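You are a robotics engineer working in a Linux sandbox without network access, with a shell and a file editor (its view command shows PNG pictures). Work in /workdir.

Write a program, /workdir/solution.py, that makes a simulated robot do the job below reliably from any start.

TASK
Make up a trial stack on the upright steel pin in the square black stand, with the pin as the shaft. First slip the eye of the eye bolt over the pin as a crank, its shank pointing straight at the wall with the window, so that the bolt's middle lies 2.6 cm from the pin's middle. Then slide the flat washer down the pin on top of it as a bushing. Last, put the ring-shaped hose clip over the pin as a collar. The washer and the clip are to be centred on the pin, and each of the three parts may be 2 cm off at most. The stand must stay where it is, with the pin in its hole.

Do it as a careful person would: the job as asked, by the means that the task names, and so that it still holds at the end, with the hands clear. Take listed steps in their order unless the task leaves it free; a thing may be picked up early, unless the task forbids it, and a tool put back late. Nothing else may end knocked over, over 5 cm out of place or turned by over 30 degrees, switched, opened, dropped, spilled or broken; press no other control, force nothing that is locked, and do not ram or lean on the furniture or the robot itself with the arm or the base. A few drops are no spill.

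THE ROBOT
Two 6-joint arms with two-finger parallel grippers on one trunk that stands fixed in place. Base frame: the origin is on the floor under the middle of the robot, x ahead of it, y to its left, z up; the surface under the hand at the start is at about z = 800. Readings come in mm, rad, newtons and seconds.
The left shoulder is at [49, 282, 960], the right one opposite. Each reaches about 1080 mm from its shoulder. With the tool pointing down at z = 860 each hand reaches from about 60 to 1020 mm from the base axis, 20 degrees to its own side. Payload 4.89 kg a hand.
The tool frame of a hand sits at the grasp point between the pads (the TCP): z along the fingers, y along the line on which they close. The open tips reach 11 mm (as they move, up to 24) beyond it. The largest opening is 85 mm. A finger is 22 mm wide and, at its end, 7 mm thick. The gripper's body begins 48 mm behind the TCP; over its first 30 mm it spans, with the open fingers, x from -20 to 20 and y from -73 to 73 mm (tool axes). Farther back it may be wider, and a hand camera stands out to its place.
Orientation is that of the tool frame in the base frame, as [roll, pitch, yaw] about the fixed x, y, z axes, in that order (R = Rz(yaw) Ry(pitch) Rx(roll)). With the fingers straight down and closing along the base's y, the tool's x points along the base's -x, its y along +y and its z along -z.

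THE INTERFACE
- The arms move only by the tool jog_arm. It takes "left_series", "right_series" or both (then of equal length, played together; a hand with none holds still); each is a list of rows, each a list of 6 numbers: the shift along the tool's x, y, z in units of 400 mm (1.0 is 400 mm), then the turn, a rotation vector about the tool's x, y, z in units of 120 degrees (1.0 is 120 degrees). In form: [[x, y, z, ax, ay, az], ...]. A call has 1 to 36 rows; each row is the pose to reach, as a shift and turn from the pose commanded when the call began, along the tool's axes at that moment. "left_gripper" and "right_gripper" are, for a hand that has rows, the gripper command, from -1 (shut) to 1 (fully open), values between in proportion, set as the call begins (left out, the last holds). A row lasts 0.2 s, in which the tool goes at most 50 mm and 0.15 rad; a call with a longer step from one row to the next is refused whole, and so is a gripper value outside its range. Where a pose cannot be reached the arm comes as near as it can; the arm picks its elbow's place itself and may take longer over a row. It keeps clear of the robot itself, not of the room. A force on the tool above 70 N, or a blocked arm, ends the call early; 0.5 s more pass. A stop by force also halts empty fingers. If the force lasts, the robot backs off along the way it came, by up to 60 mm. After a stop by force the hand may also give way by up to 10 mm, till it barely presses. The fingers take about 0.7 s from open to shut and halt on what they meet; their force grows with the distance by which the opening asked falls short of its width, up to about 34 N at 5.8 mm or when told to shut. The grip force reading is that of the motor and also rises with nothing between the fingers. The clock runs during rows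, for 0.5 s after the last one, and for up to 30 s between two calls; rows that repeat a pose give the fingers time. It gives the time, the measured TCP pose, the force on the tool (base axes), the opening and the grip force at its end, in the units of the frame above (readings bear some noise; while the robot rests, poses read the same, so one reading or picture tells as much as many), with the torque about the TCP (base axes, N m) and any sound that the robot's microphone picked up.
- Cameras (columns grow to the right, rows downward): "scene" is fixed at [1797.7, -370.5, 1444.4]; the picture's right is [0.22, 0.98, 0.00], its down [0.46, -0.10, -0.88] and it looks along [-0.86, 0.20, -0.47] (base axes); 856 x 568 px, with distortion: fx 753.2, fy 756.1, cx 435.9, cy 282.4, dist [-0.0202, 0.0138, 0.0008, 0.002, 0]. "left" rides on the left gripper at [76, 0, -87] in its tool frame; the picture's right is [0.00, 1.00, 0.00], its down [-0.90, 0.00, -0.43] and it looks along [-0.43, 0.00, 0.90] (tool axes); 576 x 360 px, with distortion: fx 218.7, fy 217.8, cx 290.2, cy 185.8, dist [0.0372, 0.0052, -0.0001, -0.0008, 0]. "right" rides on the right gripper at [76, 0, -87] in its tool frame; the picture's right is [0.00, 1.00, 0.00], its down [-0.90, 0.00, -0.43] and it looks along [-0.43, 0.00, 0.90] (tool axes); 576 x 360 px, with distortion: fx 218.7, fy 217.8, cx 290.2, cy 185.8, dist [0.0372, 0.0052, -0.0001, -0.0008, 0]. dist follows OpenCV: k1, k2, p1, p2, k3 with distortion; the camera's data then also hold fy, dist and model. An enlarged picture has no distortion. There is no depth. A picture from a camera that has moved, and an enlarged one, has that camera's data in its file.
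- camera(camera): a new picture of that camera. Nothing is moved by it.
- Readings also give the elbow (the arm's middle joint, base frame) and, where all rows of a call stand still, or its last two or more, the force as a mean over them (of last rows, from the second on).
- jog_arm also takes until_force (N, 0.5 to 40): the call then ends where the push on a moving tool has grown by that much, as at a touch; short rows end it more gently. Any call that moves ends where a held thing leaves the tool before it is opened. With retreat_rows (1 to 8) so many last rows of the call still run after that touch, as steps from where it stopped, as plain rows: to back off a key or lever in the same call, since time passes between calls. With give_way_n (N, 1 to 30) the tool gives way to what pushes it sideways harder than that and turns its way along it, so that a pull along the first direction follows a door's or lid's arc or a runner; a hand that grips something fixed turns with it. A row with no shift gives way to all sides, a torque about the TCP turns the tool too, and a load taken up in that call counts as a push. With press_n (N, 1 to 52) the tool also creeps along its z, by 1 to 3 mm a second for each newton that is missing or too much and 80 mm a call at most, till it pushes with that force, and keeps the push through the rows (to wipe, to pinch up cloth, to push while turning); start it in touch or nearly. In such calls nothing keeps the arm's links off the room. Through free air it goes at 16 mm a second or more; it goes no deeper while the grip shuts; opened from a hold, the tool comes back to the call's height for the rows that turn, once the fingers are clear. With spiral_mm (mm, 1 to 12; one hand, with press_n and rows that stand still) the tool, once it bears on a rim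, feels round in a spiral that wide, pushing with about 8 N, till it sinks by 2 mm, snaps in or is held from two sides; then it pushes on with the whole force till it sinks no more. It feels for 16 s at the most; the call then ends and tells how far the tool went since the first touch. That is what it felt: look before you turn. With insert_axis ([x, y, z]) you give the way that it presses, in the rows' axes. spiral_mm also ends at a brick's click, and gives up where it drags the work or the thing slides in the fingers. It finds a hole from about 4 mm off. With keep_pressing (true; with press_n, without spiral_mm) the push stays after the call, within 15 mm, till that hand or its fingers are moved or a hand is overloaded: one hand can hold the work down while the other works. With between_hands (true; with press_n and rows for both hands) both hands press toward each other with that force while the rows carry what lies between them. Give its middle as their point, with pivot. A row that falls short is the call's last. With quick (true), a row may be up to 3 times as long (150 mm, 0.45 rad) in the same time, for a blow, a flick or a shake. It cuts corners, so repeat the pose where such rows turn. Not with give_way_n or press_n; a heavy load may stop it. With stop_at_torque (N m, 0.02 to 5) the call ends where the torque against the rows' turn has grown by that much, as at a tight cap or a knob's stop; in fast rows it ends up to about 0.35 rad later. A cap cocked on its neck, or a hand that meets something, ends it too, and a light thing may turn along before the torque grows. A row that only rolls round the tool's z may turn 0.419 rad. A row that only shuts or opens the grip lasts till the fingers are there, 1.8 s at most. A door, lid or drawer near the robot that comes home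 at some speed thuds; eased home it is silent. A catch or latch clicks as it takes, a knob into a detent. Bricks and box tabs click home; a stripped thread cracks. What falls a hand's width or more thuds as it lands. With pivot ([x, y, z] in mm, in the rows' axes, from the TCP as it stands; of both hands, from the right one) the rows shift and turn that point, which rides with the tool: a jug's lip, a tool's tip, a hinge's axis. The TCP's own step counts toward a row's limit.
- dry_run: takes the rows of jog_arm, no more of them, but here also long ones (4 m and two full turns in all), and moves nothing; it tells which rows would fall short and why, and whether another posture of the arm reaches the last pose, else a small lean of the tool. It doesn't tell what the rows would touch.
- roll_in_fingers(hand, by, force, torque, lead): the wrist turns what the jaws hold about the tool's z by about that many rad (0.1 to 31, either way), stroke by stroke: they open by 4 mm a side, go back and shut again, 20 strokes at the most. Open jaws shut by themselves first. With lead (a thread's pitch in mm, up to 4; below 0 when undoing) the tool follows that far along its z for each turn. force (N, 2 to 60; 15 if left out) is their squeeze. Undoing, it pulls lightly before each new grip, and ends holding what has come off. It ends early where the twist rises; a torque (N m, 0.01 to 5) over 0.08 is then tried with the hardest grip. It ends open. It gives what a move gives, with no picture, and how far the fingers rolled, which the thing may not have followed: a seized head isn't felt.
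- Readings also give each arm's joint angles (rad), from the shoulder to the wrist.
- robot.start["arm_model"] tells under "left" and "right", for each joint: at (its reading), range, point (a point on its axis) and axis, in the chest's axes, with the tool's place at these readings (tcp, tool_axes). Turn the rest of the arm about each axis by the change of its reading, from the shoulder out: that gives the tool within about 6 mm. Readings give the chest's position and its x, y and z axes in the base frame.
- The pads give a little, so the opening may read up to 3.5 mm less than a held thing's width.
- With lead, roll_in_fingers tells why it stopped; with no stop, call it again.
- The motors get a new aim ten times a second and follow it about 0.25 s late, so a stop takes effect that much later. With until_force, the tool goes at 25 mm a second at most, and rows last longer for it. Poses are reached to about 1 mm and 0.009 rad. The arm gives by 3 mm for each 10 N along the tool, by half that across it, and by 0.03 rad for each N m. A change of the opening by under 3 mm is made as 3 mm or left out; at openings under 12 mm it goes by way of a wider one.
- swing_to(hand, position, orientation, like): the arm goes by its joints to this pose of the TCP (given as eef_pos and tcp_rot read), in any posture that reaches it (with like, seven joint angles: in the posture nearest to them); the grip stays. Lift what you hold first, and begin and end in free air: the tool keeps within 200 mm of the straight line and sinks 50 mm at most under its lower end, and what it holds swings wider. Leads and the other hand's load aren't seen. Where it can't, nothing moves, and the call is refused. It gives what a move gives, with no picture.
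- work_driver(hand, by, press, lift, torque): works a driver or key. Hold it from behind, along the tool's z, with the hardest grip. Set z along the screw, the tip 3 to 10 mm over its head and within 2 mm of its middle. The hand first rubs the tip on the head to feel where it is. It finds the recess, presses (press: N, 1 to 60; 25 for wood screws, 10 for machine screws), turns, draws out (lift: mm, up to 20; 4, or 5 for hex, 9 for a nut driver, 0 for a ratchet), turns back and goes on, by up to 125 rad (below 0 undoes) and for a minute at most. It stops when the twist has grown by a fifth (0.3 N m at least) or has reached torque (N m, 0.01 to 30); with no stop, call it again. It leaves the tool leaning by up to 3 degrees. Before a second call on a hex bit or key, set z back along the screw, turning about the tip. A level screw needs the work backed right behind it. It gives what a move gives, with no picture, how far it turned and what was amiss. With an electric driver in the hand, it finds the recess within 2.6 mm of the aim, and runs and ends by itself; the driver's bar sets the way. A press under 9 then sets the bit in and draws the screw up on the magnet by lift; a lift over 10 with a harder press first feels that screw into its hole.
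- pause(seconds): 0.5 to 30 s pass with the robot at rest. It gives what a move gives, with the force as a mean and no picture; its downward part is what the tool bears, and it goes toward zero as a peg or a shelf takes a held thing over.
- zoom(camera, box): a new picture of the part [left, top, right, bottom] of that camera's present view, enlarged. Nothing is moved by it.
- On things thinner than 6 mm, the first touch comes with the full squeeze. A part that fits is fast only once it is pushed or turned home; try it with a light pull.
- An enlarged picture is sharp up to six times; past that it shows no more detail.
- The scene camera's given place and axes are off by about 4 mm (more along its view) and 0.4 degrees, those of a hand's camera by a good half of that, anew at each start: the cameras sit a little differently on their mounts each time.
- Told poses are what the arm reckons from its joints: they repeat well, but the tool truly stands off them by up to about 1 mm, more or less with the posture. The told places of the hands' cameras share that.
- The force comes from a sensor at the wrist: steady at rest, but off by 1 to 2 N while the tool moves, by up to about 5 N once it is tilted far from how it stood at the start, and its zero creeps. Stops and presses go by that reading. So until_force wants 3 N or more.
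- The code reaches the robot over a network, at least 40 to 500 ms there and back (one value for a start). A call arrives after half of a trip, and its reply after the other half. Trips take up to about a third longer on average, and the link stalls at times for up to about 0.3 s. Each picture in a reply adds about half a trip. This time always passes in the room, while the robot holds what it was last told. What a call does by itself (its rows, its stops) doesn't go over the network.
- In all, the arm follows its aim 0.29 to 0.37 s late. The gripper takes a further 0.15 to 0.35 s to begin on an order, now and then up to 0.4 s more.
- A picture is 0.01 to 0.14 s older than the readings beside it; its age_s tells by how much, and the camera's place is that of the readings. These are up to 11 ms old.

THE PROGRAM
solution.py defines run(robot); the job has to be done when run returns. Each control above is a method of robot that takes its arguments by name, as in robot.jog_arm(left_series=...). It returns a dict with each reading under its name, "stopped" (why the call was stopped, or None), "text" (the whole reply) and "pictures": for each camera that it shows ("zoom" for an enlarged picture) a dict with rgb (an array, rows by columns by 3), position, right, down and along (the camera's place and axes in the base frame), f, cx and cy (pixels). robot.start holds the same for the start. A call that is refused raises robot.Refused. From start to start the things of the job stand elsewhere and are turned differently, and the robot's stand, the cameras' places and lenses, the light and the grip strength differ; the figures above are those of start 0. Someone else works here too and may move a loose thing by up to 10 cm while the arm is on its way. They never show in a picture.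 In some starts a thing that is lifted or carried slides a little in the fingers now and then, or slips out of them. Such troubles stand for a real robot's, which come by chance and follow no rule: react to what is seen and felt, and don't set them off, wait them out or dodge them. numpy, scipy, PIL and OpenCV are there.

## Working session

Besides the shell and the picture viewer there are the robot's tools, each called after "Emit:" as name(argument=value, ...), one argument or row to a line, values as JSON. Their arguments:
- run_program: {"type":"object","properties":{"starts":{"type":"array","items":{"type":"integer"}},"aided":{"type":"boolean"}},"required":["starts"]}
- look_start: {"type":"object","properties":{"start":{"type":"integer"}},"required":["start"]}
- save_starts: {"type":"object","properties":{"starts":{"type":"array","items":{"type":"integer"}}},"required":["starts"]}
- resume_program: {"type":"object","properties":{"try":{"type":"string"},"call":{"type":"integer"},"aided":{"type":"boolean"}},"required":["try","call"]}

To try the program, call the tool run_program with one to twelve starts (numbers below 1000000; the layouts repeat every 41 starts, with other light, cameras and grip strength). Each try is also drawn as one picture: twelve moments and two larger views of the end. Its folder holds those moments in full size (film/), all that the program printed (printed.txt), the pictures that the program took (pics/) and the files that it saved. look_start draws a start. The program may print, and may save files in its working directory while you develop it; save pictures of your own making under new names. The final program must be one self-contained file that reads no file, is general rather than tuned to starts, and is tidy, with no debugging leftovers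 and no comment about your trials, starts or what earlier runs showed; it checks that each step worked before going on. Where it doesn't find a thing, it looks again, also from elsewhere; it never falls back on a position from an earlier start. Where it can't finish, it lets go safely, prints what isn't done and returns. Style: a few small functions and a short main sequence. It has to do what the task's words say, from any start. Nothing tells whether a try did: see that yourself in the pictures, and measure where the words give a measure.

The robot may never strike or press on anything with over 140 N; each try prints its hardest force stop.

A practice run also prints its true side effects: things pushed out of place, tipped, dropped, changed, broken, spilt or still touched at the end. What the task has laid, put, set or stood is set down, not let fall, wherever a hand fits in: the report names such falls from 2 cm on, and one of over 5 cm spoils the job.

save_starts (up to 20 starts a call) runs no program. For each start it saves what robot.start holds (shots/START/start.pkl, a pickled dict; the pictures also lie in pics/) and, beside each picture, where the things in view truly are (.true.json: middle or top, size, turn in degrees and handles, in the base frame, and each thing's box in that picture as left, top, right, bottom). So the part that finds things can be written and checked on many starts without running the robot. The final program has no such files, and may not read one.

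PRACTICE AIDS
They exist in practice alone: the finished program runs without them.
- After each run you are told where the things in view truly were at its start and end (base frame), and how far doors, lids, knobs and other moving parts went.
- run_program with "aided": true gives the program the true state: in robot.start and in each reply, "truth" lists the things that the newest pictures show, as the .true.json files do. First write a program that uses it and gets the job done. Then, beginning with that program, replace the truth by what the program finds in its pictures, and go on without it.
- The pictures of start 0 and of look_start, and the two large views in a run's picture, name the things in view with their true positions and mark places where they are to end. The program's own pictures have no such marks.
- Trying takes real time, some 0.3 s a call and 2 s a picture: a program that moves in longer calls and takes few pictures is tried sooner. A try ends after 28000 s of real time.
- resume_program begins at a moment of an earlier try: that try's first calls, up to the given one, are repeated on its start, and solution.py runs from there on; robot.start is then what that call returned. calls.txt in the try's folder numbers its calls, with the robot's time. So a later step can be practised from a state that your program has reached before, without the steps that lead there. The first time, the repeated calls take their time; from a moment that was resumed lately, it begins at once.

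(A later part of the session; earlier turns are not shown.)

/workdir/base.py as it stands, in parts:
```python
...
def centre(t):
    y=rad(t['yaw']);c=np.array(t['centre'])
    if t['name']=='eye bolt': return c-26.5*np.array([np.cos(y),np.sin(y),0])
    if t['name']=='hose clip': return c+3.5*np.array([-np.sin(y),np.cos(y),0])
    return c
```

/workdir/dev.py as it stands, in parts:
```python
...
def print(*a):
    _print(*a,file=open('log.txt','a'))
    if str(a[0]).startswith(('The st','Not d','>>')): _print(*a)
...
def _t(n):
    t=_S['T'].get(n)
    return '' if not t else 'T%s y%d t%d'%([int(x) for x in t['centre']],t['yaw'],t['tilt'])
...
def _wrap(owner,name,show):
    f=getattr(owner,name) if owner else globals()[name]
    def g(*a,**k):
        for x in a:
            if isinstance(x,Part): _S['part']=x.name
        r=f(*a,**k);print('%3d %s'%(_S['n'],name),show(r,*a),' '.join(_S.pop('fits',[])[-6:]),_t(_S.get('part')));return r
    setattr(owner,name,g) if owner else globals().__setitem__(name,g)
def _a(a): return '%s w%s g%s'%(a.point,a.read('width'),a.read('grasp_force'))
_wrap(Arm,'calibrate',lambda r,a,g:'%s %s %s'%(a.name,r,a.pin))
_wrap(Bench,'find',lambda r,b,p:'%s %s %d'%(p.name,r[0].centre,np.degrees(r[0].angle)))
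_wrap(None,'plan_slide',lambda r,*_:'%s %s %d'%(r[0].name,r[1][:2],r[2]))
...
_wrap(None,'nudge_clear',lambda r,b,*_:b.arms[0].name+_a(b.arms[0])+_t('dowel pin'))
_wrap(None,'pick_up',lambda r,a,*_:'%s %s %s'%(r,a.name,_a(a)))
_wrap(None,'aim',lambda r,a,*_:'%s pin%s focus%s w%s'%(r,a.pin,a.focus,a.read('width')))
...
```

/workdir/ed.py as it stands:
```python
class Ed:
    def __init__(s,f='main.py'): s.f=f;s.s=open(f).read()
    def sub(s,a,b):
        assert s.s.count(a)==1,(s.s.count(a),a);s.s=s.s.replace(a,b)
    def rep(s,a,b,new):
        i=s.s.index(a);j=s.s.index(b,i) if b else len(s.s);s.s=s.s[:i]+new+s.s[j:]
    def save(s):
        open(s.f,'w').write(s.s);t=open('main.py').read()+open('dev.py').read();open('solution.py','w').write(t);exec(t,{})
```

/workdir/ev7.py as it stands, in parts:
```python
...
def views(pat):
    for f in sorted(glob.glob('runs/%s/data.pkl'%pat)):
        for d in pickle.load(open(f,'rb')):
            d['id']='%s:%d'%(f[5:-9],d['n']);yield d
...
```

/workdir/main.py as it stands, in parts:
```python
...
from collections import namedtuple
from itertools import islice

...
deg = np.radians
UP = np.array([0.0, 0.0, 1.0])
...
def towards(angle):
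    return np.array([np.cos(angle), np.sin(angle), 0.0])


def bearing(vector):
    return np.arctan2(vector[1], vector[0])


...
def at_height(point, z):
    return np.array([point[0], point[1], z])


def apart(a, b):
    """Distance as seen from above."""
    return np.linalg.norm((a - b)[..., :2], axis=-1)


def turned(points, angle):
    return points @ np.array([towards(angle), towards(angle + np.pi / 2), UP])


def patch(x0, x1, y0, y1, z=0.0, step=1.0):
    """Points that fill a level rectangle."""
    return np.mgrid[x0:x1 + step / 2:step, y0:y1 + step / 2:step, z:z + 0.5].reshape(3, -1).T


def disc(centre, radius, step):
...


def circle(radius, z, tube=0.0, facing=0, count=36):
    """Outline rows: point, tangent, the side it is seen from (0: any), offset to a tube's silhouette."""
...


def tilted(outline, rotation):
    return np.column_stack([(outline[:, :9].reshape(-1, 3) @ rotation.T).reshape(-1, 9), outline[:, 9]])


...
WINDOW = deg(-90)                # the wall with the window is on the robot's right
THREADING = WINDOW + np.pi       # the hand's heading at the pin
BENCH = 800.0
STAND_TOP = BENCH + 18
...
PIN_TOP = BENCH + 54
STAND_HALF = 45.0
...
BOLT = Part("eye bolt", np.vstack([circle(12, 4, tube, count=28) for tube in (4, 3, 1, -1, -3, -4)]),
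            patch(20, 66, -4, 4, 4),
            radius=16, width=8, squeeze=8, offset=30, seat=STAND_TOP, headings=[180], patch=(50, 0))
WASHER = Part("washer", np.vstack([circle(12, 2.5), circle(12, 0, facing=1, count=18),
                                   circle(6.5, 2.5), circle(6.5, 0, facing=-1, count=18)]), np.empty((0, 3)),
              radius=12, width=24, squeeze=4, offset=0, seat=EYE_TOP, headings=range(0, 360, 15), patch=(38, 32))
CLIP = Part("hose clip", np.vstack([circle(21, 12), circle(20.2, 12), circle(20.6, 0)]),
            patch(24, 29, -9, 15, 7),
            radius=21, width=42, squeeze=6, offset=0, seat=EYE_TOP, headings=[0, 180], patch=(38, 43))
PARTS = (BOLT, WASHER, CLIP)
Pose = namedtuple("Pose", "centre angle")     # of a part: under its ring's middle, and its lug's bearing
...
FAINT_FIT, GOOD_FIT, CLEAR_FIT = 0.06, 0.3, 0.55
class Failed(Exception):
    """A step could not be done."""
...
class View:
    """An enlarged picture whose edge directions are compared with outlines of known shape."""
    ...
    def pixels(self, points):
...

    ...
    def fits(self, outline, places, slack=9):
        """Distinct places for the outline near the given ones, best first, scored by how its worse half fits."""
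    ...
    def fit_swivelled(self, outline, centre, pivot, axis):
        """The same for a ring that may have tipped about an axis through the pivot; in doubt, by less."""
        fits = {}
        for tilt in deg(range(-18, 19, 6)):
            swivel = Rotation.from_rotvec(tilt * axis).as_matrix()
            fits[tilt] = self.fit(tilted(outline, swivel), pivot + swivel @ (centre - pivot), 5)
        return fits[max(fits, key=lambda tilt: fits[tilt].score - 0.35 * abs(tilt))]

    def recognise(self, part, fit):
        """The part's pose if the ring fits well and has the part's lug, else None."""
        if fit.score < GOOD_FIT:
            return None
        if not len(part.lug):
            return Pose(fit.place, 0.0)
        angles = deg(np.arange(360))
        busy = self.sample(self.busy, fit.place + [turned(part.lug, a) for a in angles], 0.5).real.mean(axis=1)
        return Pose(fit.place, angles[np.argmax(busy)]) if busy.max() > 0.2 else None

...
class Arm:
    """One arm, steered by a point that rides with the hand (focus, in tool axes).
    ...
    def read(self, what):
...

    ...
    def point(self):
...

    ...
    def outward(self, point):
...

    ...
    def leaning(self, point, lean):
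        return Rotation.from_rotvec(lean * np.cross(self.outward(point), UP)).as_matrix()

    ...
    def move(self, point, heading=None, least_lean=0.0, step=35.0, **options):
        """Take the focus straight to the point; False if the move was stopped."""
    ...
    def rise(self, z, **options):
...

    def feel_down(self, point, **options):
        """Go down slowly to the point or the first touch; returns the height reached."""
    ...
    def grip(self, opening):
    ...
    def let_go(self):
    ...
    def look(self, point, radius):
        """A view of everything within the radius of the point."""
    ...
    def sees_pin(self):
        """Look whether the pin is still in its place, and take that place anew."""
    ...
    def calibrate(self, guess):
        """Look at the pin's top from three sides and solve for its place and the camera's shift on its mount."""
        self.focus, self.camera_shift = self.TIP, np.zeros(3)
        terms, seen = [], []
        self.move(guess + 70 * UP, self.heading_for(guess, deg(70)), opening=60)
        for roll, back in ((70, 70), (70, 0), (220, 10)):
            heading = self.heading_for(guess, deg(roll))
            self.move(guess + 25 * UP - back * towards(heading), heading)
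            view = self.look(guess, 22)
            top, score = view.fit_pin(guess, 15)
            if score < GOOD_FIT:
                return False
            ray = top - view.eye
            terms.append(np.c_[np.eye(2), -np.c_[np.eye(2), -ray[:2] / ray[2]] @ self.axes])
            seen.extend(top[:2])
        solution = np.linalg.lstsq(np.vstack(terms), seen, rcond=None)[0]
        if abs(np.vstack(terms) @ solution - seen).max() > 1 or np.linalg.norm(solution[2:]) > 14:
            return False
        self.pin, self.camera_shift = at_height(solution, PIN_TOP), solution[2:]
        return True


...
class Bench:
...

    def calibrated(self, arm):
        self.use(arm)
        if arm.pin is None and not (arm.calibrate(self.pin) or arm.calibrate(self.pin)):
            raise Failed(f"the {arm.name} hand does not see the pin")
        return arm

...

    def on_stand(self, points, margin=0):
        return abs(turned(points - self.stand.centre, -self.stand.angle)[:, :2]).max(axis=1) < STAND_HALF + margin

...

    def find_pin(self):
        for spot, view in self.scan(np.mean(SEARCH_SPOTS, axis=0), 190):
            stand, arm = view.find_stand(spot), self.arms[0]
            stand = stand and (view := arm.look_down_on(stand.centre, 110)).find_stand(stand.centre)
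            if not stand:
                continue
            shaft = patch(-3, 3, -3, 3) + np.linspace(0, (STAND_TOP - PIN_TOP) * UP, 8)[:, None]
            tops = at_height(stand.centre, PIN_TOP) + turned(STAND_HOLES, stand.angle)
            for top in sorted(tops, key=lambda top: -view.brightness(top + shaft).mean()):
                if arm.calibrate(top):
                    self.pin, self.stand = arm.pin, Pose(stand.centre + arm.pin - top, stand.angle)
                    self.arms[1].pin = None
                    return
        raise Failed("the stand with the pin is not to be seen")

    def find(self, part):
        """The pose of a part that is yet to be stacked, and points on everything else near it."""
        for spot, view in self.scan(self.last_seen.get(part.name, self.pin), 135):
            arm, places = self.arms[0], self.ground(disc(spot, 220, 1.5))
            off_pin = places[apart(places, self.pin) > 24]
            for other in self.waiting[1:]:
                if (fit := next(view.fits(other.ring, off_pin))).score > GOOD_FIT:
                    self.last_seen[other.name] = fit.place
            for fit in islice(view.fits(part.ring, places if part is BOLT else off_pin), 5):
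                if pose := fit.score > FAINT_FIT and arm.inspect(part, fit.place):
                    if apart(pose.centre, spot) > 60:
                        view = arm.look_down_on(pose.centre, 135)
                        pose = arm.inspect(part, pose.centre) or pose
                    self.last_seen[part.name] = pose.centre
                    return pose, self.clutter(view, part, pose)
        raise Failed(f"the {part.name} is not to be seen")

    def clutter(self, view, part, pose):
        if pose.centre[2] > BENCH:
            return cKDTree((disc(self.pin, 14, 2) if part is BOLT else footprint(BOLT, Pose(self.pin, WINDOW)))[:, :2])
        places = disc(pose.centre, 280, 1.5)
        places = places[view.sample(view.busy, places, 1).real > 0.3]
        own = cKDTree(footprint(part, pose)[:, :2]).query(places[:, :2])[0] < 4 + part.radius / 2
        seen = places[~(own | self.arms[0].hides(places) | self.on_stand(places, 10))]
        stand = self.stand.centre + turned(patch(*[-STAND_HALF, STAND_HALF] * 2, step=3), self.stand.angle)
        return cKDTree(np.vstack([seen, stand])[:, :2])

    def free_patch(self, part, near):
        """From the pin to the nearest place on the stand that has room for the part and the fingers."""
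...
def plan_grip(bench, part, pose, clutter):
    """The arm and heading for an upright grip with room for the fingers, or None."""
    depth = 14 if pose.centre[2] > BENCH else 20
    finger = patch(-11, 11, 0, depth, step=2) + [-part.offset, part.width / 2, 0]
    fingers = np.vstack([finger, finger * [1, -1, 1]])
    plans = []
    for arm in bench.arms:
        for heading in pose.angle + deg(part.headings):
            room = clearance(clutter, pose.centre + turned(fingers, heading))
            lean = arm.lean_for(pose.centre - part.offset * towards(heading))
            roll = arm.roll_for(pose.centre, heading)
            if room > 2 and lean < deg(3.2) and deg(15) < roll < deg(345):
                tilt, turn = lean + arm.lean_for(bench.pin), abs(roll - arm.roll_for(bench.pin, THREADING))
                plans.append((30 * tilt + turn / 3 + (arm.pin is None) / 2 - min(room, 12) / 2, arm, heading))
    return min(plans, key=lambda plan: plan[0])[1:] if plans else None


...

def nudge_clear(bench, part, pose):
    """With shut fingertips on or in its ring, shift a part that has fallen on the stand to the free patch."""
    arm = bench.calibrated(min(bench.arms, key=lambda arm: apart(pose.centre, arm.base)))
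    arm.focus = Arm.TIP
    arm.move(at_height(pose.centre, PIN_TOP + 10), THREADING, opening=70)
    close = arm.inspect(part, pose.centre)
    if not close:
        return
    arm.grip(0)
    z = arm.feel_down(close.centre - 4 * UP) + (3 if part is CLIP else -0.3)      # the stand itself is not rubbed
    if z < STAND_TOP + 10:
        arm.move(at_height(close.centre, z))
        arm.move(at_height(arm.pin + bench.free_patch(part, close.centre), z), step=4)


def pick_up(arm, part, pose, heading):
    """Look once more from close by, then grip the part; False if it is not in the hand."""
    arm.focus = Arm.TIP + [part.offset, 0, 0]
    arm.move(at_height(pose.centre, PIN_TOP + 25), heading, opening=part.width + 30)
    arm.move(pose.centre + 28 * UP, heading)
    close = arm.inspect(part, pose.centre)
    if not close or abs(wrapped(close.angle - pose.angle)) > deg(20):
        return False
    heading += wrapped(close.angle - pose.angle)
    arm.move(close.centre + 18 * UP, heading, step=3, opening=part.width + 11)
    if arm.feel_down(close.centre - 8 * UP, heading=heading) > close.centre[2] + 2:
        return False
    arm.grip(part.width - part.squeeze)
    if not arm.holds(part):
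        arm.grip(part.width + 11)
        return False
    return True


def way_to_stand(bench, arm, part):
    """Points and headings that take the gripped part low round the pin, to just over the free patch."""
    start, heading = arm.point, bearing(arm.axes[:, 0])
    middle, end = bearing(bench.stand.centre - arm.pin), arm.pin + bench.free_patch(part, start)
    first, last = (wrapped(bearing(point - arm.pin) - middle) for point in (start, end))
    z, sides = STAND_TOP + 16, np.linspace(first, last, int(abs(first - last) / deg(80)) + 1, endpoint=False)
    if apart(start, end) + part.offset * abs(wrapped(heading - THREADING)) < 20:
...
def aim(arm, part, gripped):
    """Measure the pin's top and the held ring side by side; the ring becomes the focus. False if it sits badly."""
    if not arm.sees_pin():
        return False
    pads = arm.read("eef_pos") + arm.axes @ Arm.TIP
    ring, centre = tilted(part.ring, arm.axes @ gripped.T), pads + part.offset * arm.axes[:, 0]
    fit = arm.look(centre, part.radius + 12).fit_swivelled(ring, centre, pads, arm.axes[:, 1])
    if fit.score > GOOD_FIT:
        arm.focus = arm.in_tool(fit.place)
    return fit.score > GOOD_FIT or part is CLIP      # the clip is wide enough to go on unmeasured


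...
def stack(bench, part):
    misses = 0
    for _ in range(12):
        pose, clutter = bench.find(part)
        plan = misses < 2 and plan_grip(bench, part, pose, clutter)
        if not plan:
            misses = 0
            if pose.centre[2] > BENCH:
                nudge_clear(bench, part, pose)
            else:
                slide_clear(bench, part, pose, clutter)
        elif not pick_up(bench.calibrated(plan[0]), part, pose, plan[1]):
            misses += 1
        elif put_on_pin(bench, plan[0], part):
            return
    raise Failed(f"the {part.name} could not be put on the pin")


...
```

```bash
cd /workdir && cat > e_.py <<'E'
from ed import Ed
e=Ed()
e.rep('    def on_stand(self','    def find_pin','''    def off_stand(self, points):
        """How far outside the stand's edge the points are."""
        return abs(turned(points - self.stand.centre, -self.stand.angle)[..., :2]).max(axis=-1) - STAND_HALF

    def ground(self, points):
        """The points let down on the bench or the stand."""
        return np.c_[points[:, :2], np.where(self.off_stand(points) < 0, STAND_TOP, BENCH)]

''')
e.sub('self.on_stand(places, 10))]','(self.off_stand(places) < 10))]')
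e.sub('''    def find(self, part):
        """The pose of a part that is yet to be stacked, and points on everything else near it."""''','''    def check_pin(self, arm):
        if arm.sees_pin():
            self.pin, self.stand = arm.pin, Pose(self.stand.centre + arm.pin - self.pin, self.stand.angle)
        else:
            self.find_pin()

    def find(self, part):
        """The pose of a part that is yet to be stacked and points on everything else near it, if it lies flat."""''')
e.sub('''        raise Failed(f"the {part.name} is not to be seen")
''','''        return None, None
''')
e.sub('patch=(38, 43)','patch=(35, 41)')
e.sub('depth = 14 if pose.centre[2] > BENCH else 20','depth = 11 if pose.centre[2] > BENCH else 20')
e.sub('patch(-11, 11, 0, depth, step=2)','patch(-11, 11, 0, depth)')
e.sub('disc(self.pin, 14, 2)','disc(self.pin, 16, 2)')
e.rep('def nudge_clear','def pick_up','''def nudge_clear(bench, part, pose):
    """With shut fingertips on or in its ring, shift a part that has fallen on the stand to the free patch."""
    arm = bench.calibrated(bench.nearest(pose.centre))
    arm.focus = Arm.TIP
    arm.move(at_height(pose.centre, PIN_TOP + 10), THREADING, opening=70)
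    ring, score = arm.look(pose.centre, part.radius + 20).fit(part.ring, pose.centre, 2)
    if score < FAINT_FIT:
        return
    lift, play = (3, 9) if part is CLIP else (-0.6, 0)      # the stand itself is never rubbed
    goal = arm.pin + bench.free_patch(part, ring)
    arm.grip(0)
    z = arm.feel_down(ring - 4 * UP) + lift
    if z < STAND_TOP + 12:
        arm.move(at_height(ring, z))
        arm.move(at_height(goal + play * towards(bearing(goal - ring)), z), step=4)


def pull_off_stand(bench, part, near):
    """Look along the stand's sides for the part leaning there, and draw it away till it lies flat."""
    foot = at_height(bench.stand.centre, BENCH)
    for side in sorted(bench.stand.angle + deg([0, 90, 180, 270]), key=lambda side: towards(side) @ (foot - near)):
        out, along = towards(side), towards(side + np.pi / 2)
        wall = foot + STAND_HALF * out
        arm = bench.calibrated(bench.nearest(wall))
        arm.focus = Arm.TIP
        arm.move(at_height(wall + 30 * out, PIN_TOP + 10), side, opening=85)
        view = arm.look(wall, 75)
        fit = max((next(view.fits(tilted(part.ring, Rotation.from_rotvec(tilt * along).as_matrix()),
                                  wall + turned(patch(-6, 26, -55, 55, part.radius * np.sin(tilt)), side), slack=1.35))
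                   for tilt in deg(range(0, 90, 7))), key=lambda fit: fit.score)
        if fit.score > GOOD_FIT:
            hold = wall + (fit.place - wall) @ along * along + 14 * out + 4 * UP
            arm.move(at_height(hold, PIN_TOP + 10), side, opening=1.5 * part.width + 10)
            if arm.feel_down(hold) > hold[2] + 5:
                continue
            arm.grip(part.width - part.squeeze)
            arm.move(hold + 45 * out, side, step=6)
            bench.last_seen[part.name] = arm.point
            arm.let_go()
            return True
    return False


''')
e.sub('''    def calibrated(self, arm):''','''    def nearest(self, point):
        return min(self.arms, key=lambda arm: apart(point, arm.base))

    def calibrated(self, arm):''')
e.sub('''        return False
    arm.grip(part.width - part.squeeze)
    if not arm.holds''','''        return False
    if close.centre[2] > BENCH:      # fingers that shut in touch with the stand would shift it
        arm.move(arm.point + (3.5 if part is CLIP else 1) * UP)
    arm.grip(part.width - part.squeeze)
    if not arm.holds''')
e.sub('''    if not arm.sees_pin():
        bench.find_pin()
    return False''','''    bench.check_pin(arm)
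    return False''')
e.sub('''        pose, clutter = bench.find(part)
''','''        near = bench.last_seen.get(part.name, bench.pin)
        pose, clutter = bench.find(part)
        may_lean = not pose or (part is not BOLT and -5 < bench.off_stand(pose.centre) < part.radius + 2)
        if may_lean and pull_off_stand(bench, part, near):
            continue
        if not pose:
            raise Failed(f"the {part.name} is not to be seen")
''')
d=open('dev.py').read()
if 'pull_off' not in d:
    d=d.replace("'%s %s %d'%(p.name,r[0].centre,np.degrees(r[0].angle))","'%s %s %d'%(p.name,r[0].centre,np.degrees(r[0].angle)) if r[0] else p.name+' none'")
    d=d.replace("_wrap(None,'pick_up'","_wrap(None,'pull_off_stand',lambda r,b,*_:str(r)+b.arms[0].name+_a(b.arms[0])+_t('dowel pin'))\n_wrap(None,'pick_up'")
    open('dev.py','w').write(d)
e.save()
E
python3 e_.py; cat > inj2.py <<'E'

# ======== dev: forced loss of the part at the stand's edge, to test the recovery
_carry=carry;_done=[];_rng=np.random.default_rng()
def carry(arm,part,way):
    if sys._getframe(1).f_code.co_name=='thread' and _done.count(part.name)<(1 if part is BOLT else 2):
        _done.append(part.name)
        c=arm.pin+36.8*towards(WINDOW);sg=np.sign(arm.point[0]-c[0])
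        s=deg(_rng.choice([45,-45,-45]) if part is not BOLT else -45);s=s if sg>0 else np.pi-s
        d={'washer':_rng.uniform(0,5),'hose clip':_rng.uniform(-2,14),'eye bolt':_rng.uniform(-12,10)}[part.name]
        al=towards(s+np.pi/2);al=al*np.sign(al[0])*sg
        p=c+(45+d)*towards(s)+_rng.uniform(15 if np.sin(s)>0 else -10,35)*al
        if not _carry(arm,part,[(at_height(p,834),THREADING)]): return False
        arm.grip(part.width+9);arm.rise(870);arm.grip(part.width-part.squeeze);arm.look(at_height(p,810),60)
        print('>> drop',part.name,'%d'%d,_t(part.name))
        return False
    return _carry(arm,part,way)
E
cat main.py dev.py inj2.py > solution.py
```

```text
(no output)
```

Emit:
run_program(
  starts=[3,10,15,16],
  aided=true,
)

```text
start 3: the program ran to its end; ended at 453 s after 265 calls; force stops 0; side effects: none; picture: runs/016_start3/film.png
truly, at the start (base frame, mm): eye bolt middle [798.0, -224.0, 804.0], turned -90.0 degrees; white bench top [845.0, -200.0, 800.0], turned -90.0 degrees; washer middle [615.0, -60.0, 801.0], turned 63.0 degrees; hose clip middle [894.0, 182.0, 806.0], turned -53.0 degrees; dowel pin middle [763.0, 26.0, 829.0], turned -135.0 degrees; pin stand middle [763.0, -11.0, 809.0], turned -135.0 degrees
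truly, at the end (base frame, mm): eye bolt middle [763.0, -2.0, 822.0], turned -90.0 degrees; white bench top [845.0, -200.0, 800.0], turned -90.0 degrees; washer middle [688.0, -74.0, 812.0], turned -45.0 degrees; hose clip middle [894.0, 182.0, 806.0], turned -53.0 degrees
truly, parts that move: copier power key slides from 0 (shut) to 2 (open) mm: -0 at the start, -0 to -0 on the way, -0 at the end; pendant reverse key slides from 0 (shut) to 2 (open) mm: -0 at the start, -0 to -0 on the way, -0 at the end; bench scale tare button slides from 0 (shut) to 2 (open) mm: -0 at the start, -0 to -0 on the way, -0 at the end
>> drop eye bolt 6 T[714, -73, 804] y-81 t0
>> drop washer 3 T[689, -56, 801] y-155 t180
>> drop washer 3 T[723, -45, 812] y-45 t90
Not done: washer, hose clip (the washer is not to be seen).

start 10: the program ran to its end; ended at 513 s after 301 calls; force stops 0; side effects: none; picture: runs/016_start10/film.png
truly, at the start (base frame, mm): eye bolt middle [928.0, -146.0, 804.0], turned -90.0 degrees; white bench top [895.0, -200.0, 800.0], turned -90.0 degrees; washer middle [634.0, -34.0, 801.0], turned -88.0 degrees; hose clip middle [850.0, 106.0, 806.0], turned -23.0 degrees; dowel pin middle [813.0, 26.0, 829.0], turned -135.0 degrees; pin stand middle [813.0, -11.0, 809.0], turned -135.0 degrees; usb stick middle [1045.0, -305.0, 804.0], turned -87.0 degrees
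truly, at the end (base frame, mm): eye bolt middle [819.0, -1.0, 822.0], turned -90.0 degrees; white bench top [895.0, -200.0, 800.0], turned -90.0 degrees; washer middle [1059.0, 163.0, 812.0], turned -148.0 degrees; hose clip middle [850.0, 106.0, 806.0], turned -23.0 degrees
truly, parts that move: bench scale tare button slides from 0 (shut) to 2 (open) mm: -0 at the start, -0 to -0 on the way, -0 at the end
>> drop eye bolt -6 T[872, -55, 804] y-119 t0
>> drop washer 3 T[775, -70, 801] y75 t180
Not done: washer, hose clip (the washer is not to be seen).

start 15: the program ran to its end; ended at 206 s after 107 calls; force stops 0; side effects: none; picture: runs/016_start15/film.png
truly, at the start (base frame, mm): eye bolt middle [902.0, -291.0, 804.0], turned -90.0 degrees; white bench top [895.0, -250.0, 800.0], turned -90.0 degrees; washer middle [720.0, -167.0, 801.0], turned -163.0 degrees; hose clip middle [947.0, 15.0, 806.0], turned -92.0 degrees; dowel pin middle [813.0, -24.0, 829.0], turned -135.0 degrees
truly, at the end (base frame, mm): eye bolt middle [874.0, -94.0, 811.0], turned -99.0 degrees; white bench top [895.0, -250.0, 800.0], turned -90.0 degrees; washer middle [720.0, -167.0, 801.0], turned -163.0 degrees; hose clip middle [947.0, 15.0, 806.0], turned -92.0 degrees
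truly, parts that move: bench scale tare button slides from 0 (shut) to 2 (open) mm: -0 at the start, -0 to -0 on the way, -0 at the end
>> drop eye bolt -9 T[874, -94, 811] y-99 t68
Not done: eye bolt, washer, hose clip (the eye bolt is not to be seen).

start 16: the program ran to its end; ended at 596 s after 370 calls; force stops 0; side effects: none; picture: runs/016_start16/film.png
truly, at the start (base frame, mm): eye bolt middle [974.0, -202.0, 804.0], turned -90.0 degrees; white bench top [945.0, -200.0, 800.0], turned -90.0 degrees; washer middle [764.0, -199.0, 801.0], turned 179.0 degrees; hose clip middle [981.0, 159.0, 806.0], turned -42.0 degrees
truly, at the end (base frame, mm): eye bolt middle [863.0, -1.0, 822.0], turned -90.0 degrees; white bench top [945.0, -200.0, 800.0], turned -90.0 degrees; washer middle [863.0, 26.0, 827.0], turned -150.0 degrees; hose clip middle [868.0, 24.0, 828.0], turned 8.0 degrees
truly, parts that move: bench scale tare button slides from 0 (shut) to 2 (open) mm: -0 at the start, -0 to -0 on the way, -0 at the end
>> drop eye bolt -7 T[913, -65, 804] y-115 t0
>> drop washer 2 T[810, -53, 801] y75 t180
>> drop washer 1 T[811, -59, 801] y165 t0
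>> drop hose clip 0 T[926, 22, 814] y3 t22
>> drop hose clip 11 T[928, 17, 806] y21 t0
The stack is made up.
```

```bash
cd /workdir && f(){ echo == $1; sed -E 's/ +/ /g; s/\[ /[/g' runs/016_start$1/log.txt | grep -vE "is_seated|calibrate|aim True" | cut -c1-150 | tail -n "$2"; }; f 3 9; f 10 12; f 15 4; f 16 14;  python3 show.py /tmp/a.png 4 400 016_start3:carry/washer 016_start15:carry/bolt 016_start16:carry/clip,pull_off_stand/clip
```

```text
== 3
121 pick_up True right [687.8 -56.8 799.5] w23.8 g11.7 0.62 T[688, -56, 801] y-155 t180
>> drop washer 3 T[723, -45, 812] y-45 t90
131 thread False [724.4 -42.1 869.8] w19.9 g0.1 T[723, -45, 812] y-45 t90
182 find washer none 0.14 0.04 0.09 0.09 0.13 0.10 T[723, -45, 812] y-45 t90
191 pull_off_stand Trueright[684.7 -81.9 878.9] w35.9 g0.1T[763, 26, 829] y-135 t0 T[688, -74, 812] y-45 t90
236 find washer none 0.12 0.04 0.10 0.09 0.10 0.13 T[688, -74, 812] y-45 t90
261 pull_off_stand Falseleft[815.2 41.5 866.3] w85.0 g0.1T[763, 26, 829] y-135 t0 T[688, -74, 812] y-45 t90
Not done: washer, hose clip (the washer is not to be seen).
cpu 49
== 10
 !STOP 196 stopped in row 5 (right hand): the held thing left the tool; the commanded pose is now the
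197 pick_up False right [785.3 -5.8 819.5] w35.2 g0.0 0.82 T[786, -8, 819] y-25 t0
202 find washer [785.4 -8.4 818. ] 0 0.95 T[786, -8, 819] y-25 t0
208 nudge_clear right[787.2 -11.4 819.3] w0.0 g22.7T[820, 25, 829] y-135 t0 0.84 T[787, -9, 819] y-25 t0
212 find washer [787. -9.6 818. ] 0 0.95 T[787, -9, 819] y-25 t0
220 pick_up True right [786.6 -8.8 817.1] w23.6 g15.6 0.82 T[787, -8, 819] y-25 t0
 !STOP 227 stopped in row 1 (right hand): the held thing left the tool; the commanded pose is now the
227 thread False [820.2 26.1 857. ] w18.4 g0.0 T[887, 53, 815] y-142 t95
279 find washer none 0.12 0.16 0.06 0.16 0.04 0.10 T[1059, 163, 812] y-148 t90
298 pull_off_stand Falseright[766.9 -64. 864.1] w84.8 g0.0T[820, 26, 829] y-135 t0 T[1059, 163, 812] y-148 t90
Not done: washer, hose clip (the washer is not to be seen).
cpu 47
== 15
 93 find eye bolt none 0.08 0.20 0.32 0.16 0.10 0.08 T[874, -94, 811] y-99 t68
104 pull_off_stand Falseright[760.9 -112.9 863.8] w85.2 g0.1T[813, -24, 829] y-135 t0 T[874, -94, 811] y-99 t68
Not done: eye bolt, washer, hose clip (the eye bolt is not to be seen).
cpu 37
== 16
292 pick_up True left [871.2 119.1 798. ] w42.0 g17.7 0.60 T[872, 113, 806] y10 t0
>> drop hose clip 11 T[928, 17, 806] y21 t0
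303 thread False [916.9 14.2 869.9] w36.0 g0.1 T[928, 17, 806] y21 t0
317 find hose clip [925.8 20.9 800. ] 282 0.72 0.82 T[928, 17, 806] y21 t0
 !STOP 324 stopped in row 4 (left hand): the held thing left the tool; the commanded pose is now the 
326 pull_off_stand Trueleft[933.3 25.9 879.2] w48.4 g0.0T[863, 26, 829] y-135 t0 T[944, 31, 806] y9 t0
331 find hose clip [943. 35.3 800. ] 274 0.86 T[944, 31, 806] y9 t0
331 plan_slide left [904. 100.3] 39 T[944, 31, 806] y9 t0
340 slide_clear left[938.4 80.1 797.7] w48.4 g0.1 0.74 T[916, 91, 806] y16 t0
344 find hose clip [913.6 95.2 800. ] 279 0.80 T[916, 91, 806] y16 t0
351 pick_up True left [913.9 97.4 798.1] w41.6 g16.1 0.57 T[915, 91, 806] y16 t0
361 thread True [863.7 26.3 824.4] w41.6 g16.2 T[864, 23, 833] y5 t0
The stack is made up.
cpu 36
```

View /tmp/a.png

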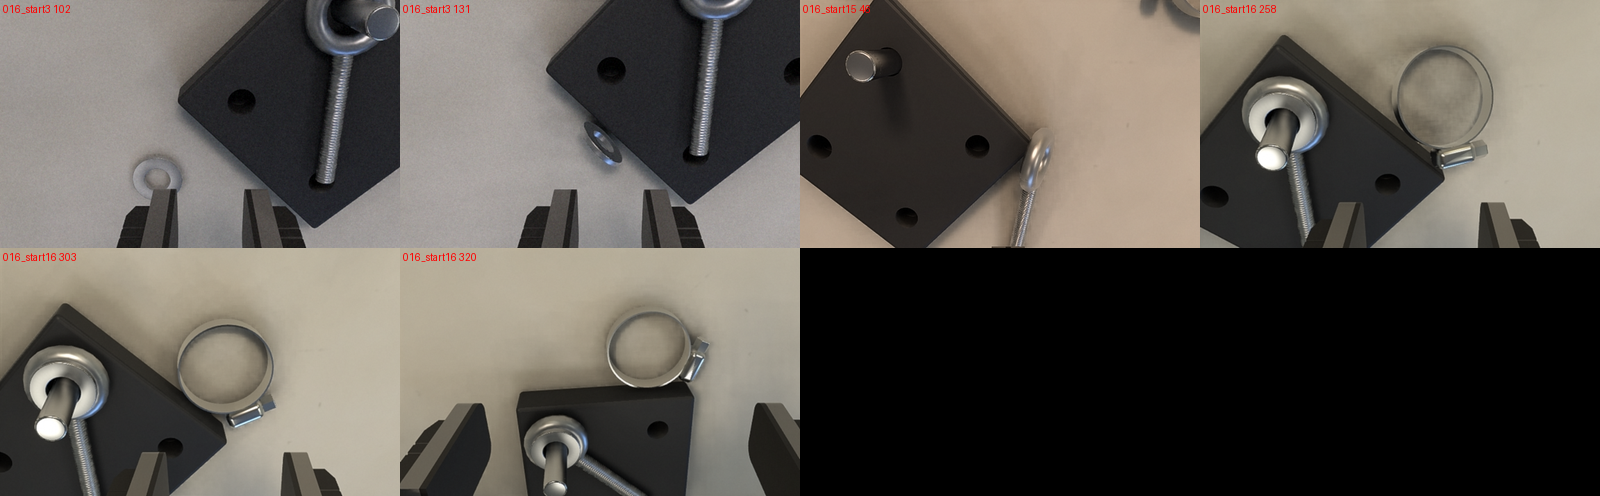

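```bash
cd /workdir && f(){ echo == $1; sed -E 's/ +/ /g; s/\[ /[/g' runs/016_start$1/log.txt | grep -vE "is_seated|calibrate" | cut -c1-130 | sed -n "$2"; }; f 10 '12,38p'; python3 show.py /tmp/a.png 4 400 016_start10:aim/washer; grep -h "pick_up True" runs/01[35]*/log.txt | grep -E "w2[234]" | awk '{print $7 $8 $9}' | sed -E 's/.*([0-9]{3}\.[0-9]?) ?\]w/\1:/; s/g.*//' | tr '\n' ' '
```

```text
== 10
108 aim True pin[819.5 26.1 854. ] focus[-0.4 -0.1 24. ] w23.2 0.71 0.73@0 T[787, -12, 837] y-164 t0
>> drop washer 3 T[775, -70, 801] y75 t180
113 thread False [792. -51.8 869.7] w19.6 g0.0 T[775, -70, 801] y75 t180
126 find washer [774. -70.6 800. ] 0 0.76 0.76 T[775, -70, 801] y75 t180
132 pick_up True right [774.2 -69.9 798.8] w24.0 g15.3 0.72 T[774, -69, 801] y75 t180
137 aim True pin[819.5 26.1 854. ] focus[0.1 0.2 24. ] w24.0 0.70 0.75@0 T[787, -11, 836] y120 t180
 !STOP 138 stopped in row 2 (right hand): the held thing left the tool; the commanded pose is now the
138 thread False [765.9 5.5 835.1] w18.4 g0.0 T[746, 27, 802] y-45 t4
151 find washer [746. 26.4 800. ] 0 0.75 0.90 T[747, 27, 801] y-45 t0
157 pick_up True right [746. 27.5 799. ] w23.2 g12.7 0.73 T[747, 27, 801] y-45 t0
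162 aim True pin[819.4 26.3 854. ] focus[-1.1 -0.2 24. ] w23.2 0.69 0.74@0 T[787, -13, 836] y-75 t0
 !STOP 163 stopped in row 2 (right hand): the held thing left the tool; the commanded pose is now the
163 thread False [787.1 -12.7 859.3] w18.8 g0.1 T[785, -10, 819] y-24 t0
176 find washer [784.7 -10.8 818. ] 0 0.76 0.95 T[785, -10, 819] y-24 t0
 !STOP 183 stopped in row 2 (right hand): the held thing left the tool; the commanded pose is now the
184 pick_up False right [785.7 -9.6 819.6] w35.2 g0.0 0.84 T[785, -6, 819] y-22 t0
188 find washer [785. -6.5 818. ] 0 0.95 T[785, -6, 819] y-22 t0
 !STOP 196 stopped in row 5 (right hand): the held thing left the tool; the commanded pose is now the
197 pick_up False right [785.3 -5.8 819.5] w35.2 g0.0 0.82 T[786, -8, 819] y-25 t0
202 find washer [785.4 -8.4 818. ] 0 0.95 T[786, -8, 819] y-25 t0
208 nudge_clear right[787.2 -11.4 819.3] w0.0 g22.7T[820, 25, 829] y-135 t0 0.84 T[787, -9, 819] y-25 t0
212 find washer [787. -9.6 818. ] 0 0.95 T[787, -9, 819] y-25 t0
220 pick_up True right [786.6 -8.8 817.1] w23.6 g15.6 0.82 T[787, -8, 819] y-25 t0
224 aim True pin[819.8 26.4 854. ] focus[0.1 -0.3 24. ] w23.6 0.72 0.76@0 T[786, -12, 837] y-130 t0
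 !STOP 227 stopped in row 1 (right hand): the held thing left the tool; the commanded pose is now the
227 thread False [820.2 26.1 857. ] w18.4 g0.0 T[887, 53, 815] y-142 t95
279 find washer none 0.12 0.16 0.06 0.16 0.04 0.10 T[1059, 163, 812] y-148 t90
799.8:24.0 799.7:23.8 799.7:23.2 799.6:23.2 799.6:23.6 -158.5799.] 800.4:23.6 799.5:23.5 799.6:23.6 799.7:24.1 800.2:24.0 799.1:23.2 799.:23.2 816.8:24.0 818.4:23.6 818.1:23.6 800.3:23.4 818.1:24.1 818.3:23.1 818.1:23.4 818.2:23.4 800.8:23.7 818.9:24.0 818.7:23.0 799.2:23.3 799.4:23.3 799.7:23.2 817.5:23.2 817.8:23.6 799.6:24.2 817.5:23.0 818.:23.0 
```

View /tmp/a.png

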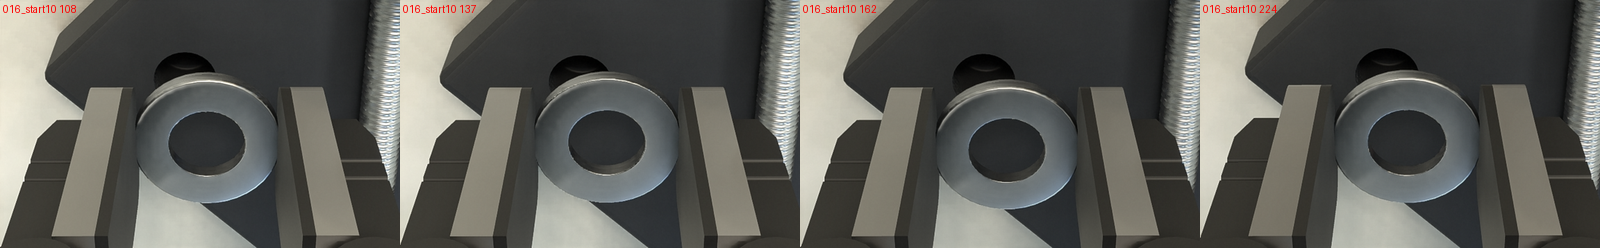

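```bash
cd /workdir && cat > e_.py <<'E'
from ed import Ed
e=Ed()
e.sub('''    if close.centre[2] > BENCH:      # fingers that shut in touch with the stand would shift it
        arm.move(arm.point + (3.5 if part is CLIP else 1) * UP)''','''    if close.centre[2] > BENCH and part is not WASHER:      # keep the fingertips from rubbing the stand
        arm.move(arm.point + 2.5 * UP)''')
e.sub('''    def recognise(self''','''    def fit_propped(self, part, places, side):
        """The best fit of a ring that stands on its rim, facing about that side: the fit, its bearing and its tilt."""
        found = []
        for facing, tilt in product(side + deg(range(-45, 46, 15)), deg(range(20, 91, 10))):
            ring = tilted(part.ring, Rotation.from_rotvec(tilt * towards(facing + np.pi / 2)).as_matrix())
            found.append((next(self.fits(ring, places + part.radius * np.sin(tilt) * UP, slack=1.35)), facing, tilt))
        return max(found, key=lambda one: one[0].score)

    def recognise(self''')
e.sub('import islice','import islice, product')
e.rep('def pull_off_stand','def pick_up','''def lay_flat(bench, part, near):
    """Look along the stand's sides for the part propped up there, and brush it off; False if it is not there."""
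    foot = at_height(bench.stand.centre, BENCH)
    for side in sorted(bench.stand.angle + deg([0, 90, 180, 270]), key=lambda side: towards(side) @ (foot - near)):
        wall = foot + STAND_HALF * towards(side)
        arm = bench.calibrated(bench.nearest(wall))
        arm.focus = Arm.TIP
        arm.move(at_height(wall + 45 * towards(side), PIN_TOP + 15), side, opening=85)
        places = wall + turned(patch(-6, 50, -56, 56, step=1.4), side)
        fit, facing, tilt = arm.look(wall + 15 * towards(side), 80).fit_propped(part, places, side)
        if fit.score > GOOD_FIT:
            behind = at_height(fit.place - (part.radius * np.cos(tilt) + 19) * towards(facing), STAND_TOP + 2)
            arm.move(at_height(behind, PIN_TOP + 10), side, opening=0)
            if arm.feel_down(behind) < behind[2] + 1:
                arm.move(behind + (2 * part.radius + 25) * towards(facing), side, step=4)
                bench.last_seen[part.name] = arm.point
                return True
            arm.rise(PIN_TOP + 15)
    return False


''')
e.sub('pull_off_stand(bench, part, near):\n            continue','lay_flat(bench, part, near):\n            continue')
e.sub('< part.radius + 2)','< part.radius - 3)')
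d=open('dev.py').read().replace("'pull_off_stand'","'lay_flat'")
d=d.replace("_wrap(None,'pick_up'","_wrap(View,'fit_propped',lambda r,*_:'%s %.2f f%d t%d'%(r[0].place,r[0].score,np.degrees(r[1]),np.degrees(r[2])))\n_wrap(None,'pick_up'")
open('dev.py','w').write(d)
e.save()
E
python3 e_.py; cat > ev10.py <<'E'
from ev7 import *
import time
for d in views('016*'):
    if d['who']=='pull_off_stand':
        part=[p for p in PARTS if p.name==d['part']][0];v=View(d['pic'],d['P'],d['shift']);side=bearing(d['axes'][:,0]);t=time.time()
        f,fa,ti=v.fit_propped(part,d['P']+turned(patch(-6,50,-56,56,step=1.4),side),side);T=d['T'][part.name]
        print(d['id'],part.name,'%d'%np.degrees(side),f.place,'%.2f f%d t%d'%(f.score,np.degrees(fa),np.degrees(ti)),T['centre'],T['yaw'],T['tilt'],'%.1fs'%(time.time()-t))
E
python3 ev10.py
```

```text
016_start10:289 washer 44 [851.4   88.01 812.  ] 0.54 f89 t90 [1059.0, 163.0, 812.0] -148.0 90 5.6s
016_start10:291 washer 135 [810.96  52.61 812.  ] 0.04 f90 t90 [1059.0, 163.0, 812.0] -148.0 90 4.7s
016_start10:296 washer -44 [883.11 -18.63 812.  ] 0.06 f0 t90 [1059.0, 163.0, 812.0] -148.0 90 5.5s
016_start10:298 washer -135 [814.06 -68.64 811.82] 0.03 f-150 t80 [1059.0, 163.0, 812.0] -148.0 90 5.3s
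016_start15:96 eye bolt 44 [880.92 -72.53 816.  ] 0.24 f0 t90 [874.0, -94.0, 811.0] -99.0 68 7.5s
016_start15:99 eye bolt -45 [875.5  -67.58 815.04] 0.43 f-15 t70 [874.0, -94.0, 811.0] -99.0 68 8.6s
016_start15:102 eye bolt 134 [749.01 -66.71 815.76] 0.01 f179 t80 [874.0, -94.0, 811.0] -99.0 68 6.9s
016_start15:104 eye bolt -134 [ 806.3  -115.38  815.76] 0.02 f-134 t80 [874.0, -94.0, 811.0] -99.0 68 6.9s
016_start16:320 hose clip 45 [928.17  25.12 810.5 ] 0.46 f60 t29 [928.0, 17.0, 806.0] 21.0 0 6.4s
016_start3:185 washer -134 [722.15 -44.84 812.  ] 0.73 f-134 t90 [723.0, -45.0, 812.0] -45.0 90 4.5s
016_start3:239 washer -135 [688.35 -72.86 811.82] 0.23 f-135 t80 [688.0, -74.0, 812.0] -45.0 90 4.6s
016_start3:250 washer 134 [699.31  -6.95 812.  ] 0.03 f179 t90 [688.0, -74.0, 812.0] -45.0 90 4.2s
016_start3:255 washer -45 [826.59 -21.81 812.  ] 0.06 f0 t90 [688.0, -74.0, 812.0] -45.0 90 4.8s
016_start3:261 washer 45 [769.12  52.56 812.  ] 0.07 f90 t90 [688.0, -74.0, 812.0] -45.0 90 4.6s
```

```bash
cd /workdir && cat > /tmp/v.py <<'E'
import sys;sys.path.insert(0,'.')
from ev7 import *
ims=[]
for d in views('016_start10'):
    if d['n']==289:
        v=View(d['pic'],d['P'],d['shift']);im=d['pic']['rgb'].copy()
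        ring=tilted(WASHER.ring,Rotation.from_rotvec(deg(90)*towards(deg(179))).as_matrix())
        for p in v.pixels(np.array([851.4,88,812])+ring[:,:3]): cv2.circle(im,(int(p.real),int(p.imag)),1,(255,0,0),-1)
        cv2.imwrite('/tmp/a.png',im[...,::-1])
E
python3 /tmp/v.py
```

```text
(no output)
```

View /tmp/a.png

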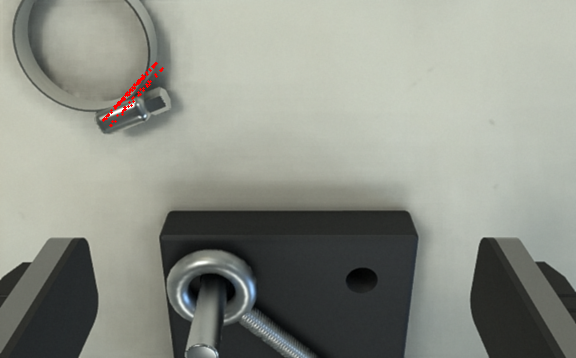

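```bash
cd /workdir && cat > e_.py <<'E'
from ed import Ed
e=Ed()
e.rep('    def fit_propped','    def recognise','''    def fit_propped(self, part, places, side):
        """The best fit of a ring that stands on its rim, facing about that side: the fit, its bearing and its tilt."""
        found = []
        for facing, tilt in product(side + deg(range(-45, 46, 15)), deg(range(20, 91, 10))):
            tip = rotation(tilt, towards(facing + np.pi / 2))
            fit = next(self.fits(tilted(part.ring, tip), places + part.radius * np.sin(tilt) * UP, slack=1.35))
            if tip[:, 2] @ (self.eye - fit.place) > 0.3 * np.linalg.norm(self.eye - fit.place):      # not edge-on
                found.append((fit, facing, tilt))
        return max(found, key=lambda one: one[0].score)

''')
e.sub('''def tilted(outline, rotation):
    return np.column_stack([(outline[:, :9].reshape(-1, 3) @ rotation.T)''','''def rotation(angle, axis):
    return Rotation.from_rotvec(angle * axis).as_matrix()


def tilted(outline, matrix):
    return np.column_stack([(outline[:, :9].reshape(-1, 3) @ matrix.T)''')
e.sub('Rotation.from_rotvec(tilt * axis).as_matrix()','rotation(tilt, axis)')
e.sub('Rotation.from_rotvec(lean * np.cross(self.outward(point), UP)).as_matrix()','rotation(lean, np.cross(self.outward(point), UP))')
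e.sub('patch(-6, 50, -56, 56, step=1.4)','patch(-6, 32, -56, 56, step=1.15)')
e.save()
s=open('inj2.py').read().replace("(1 if part is BOLT else 2)","2").replace("_rng.uniform(0,5)","_rng.uniform(2,7)").replace("_rng.uniform(-2,14)","_rng.uniform(-2,10)").replace("_rng.uniform(-12,10)","_rng.uniform(-12,0)");open('inj2.py','w').write(s)
E
python3 e_.py; cat main.py dev.py inj2.py > solution.py
```

```text
(no output)
```

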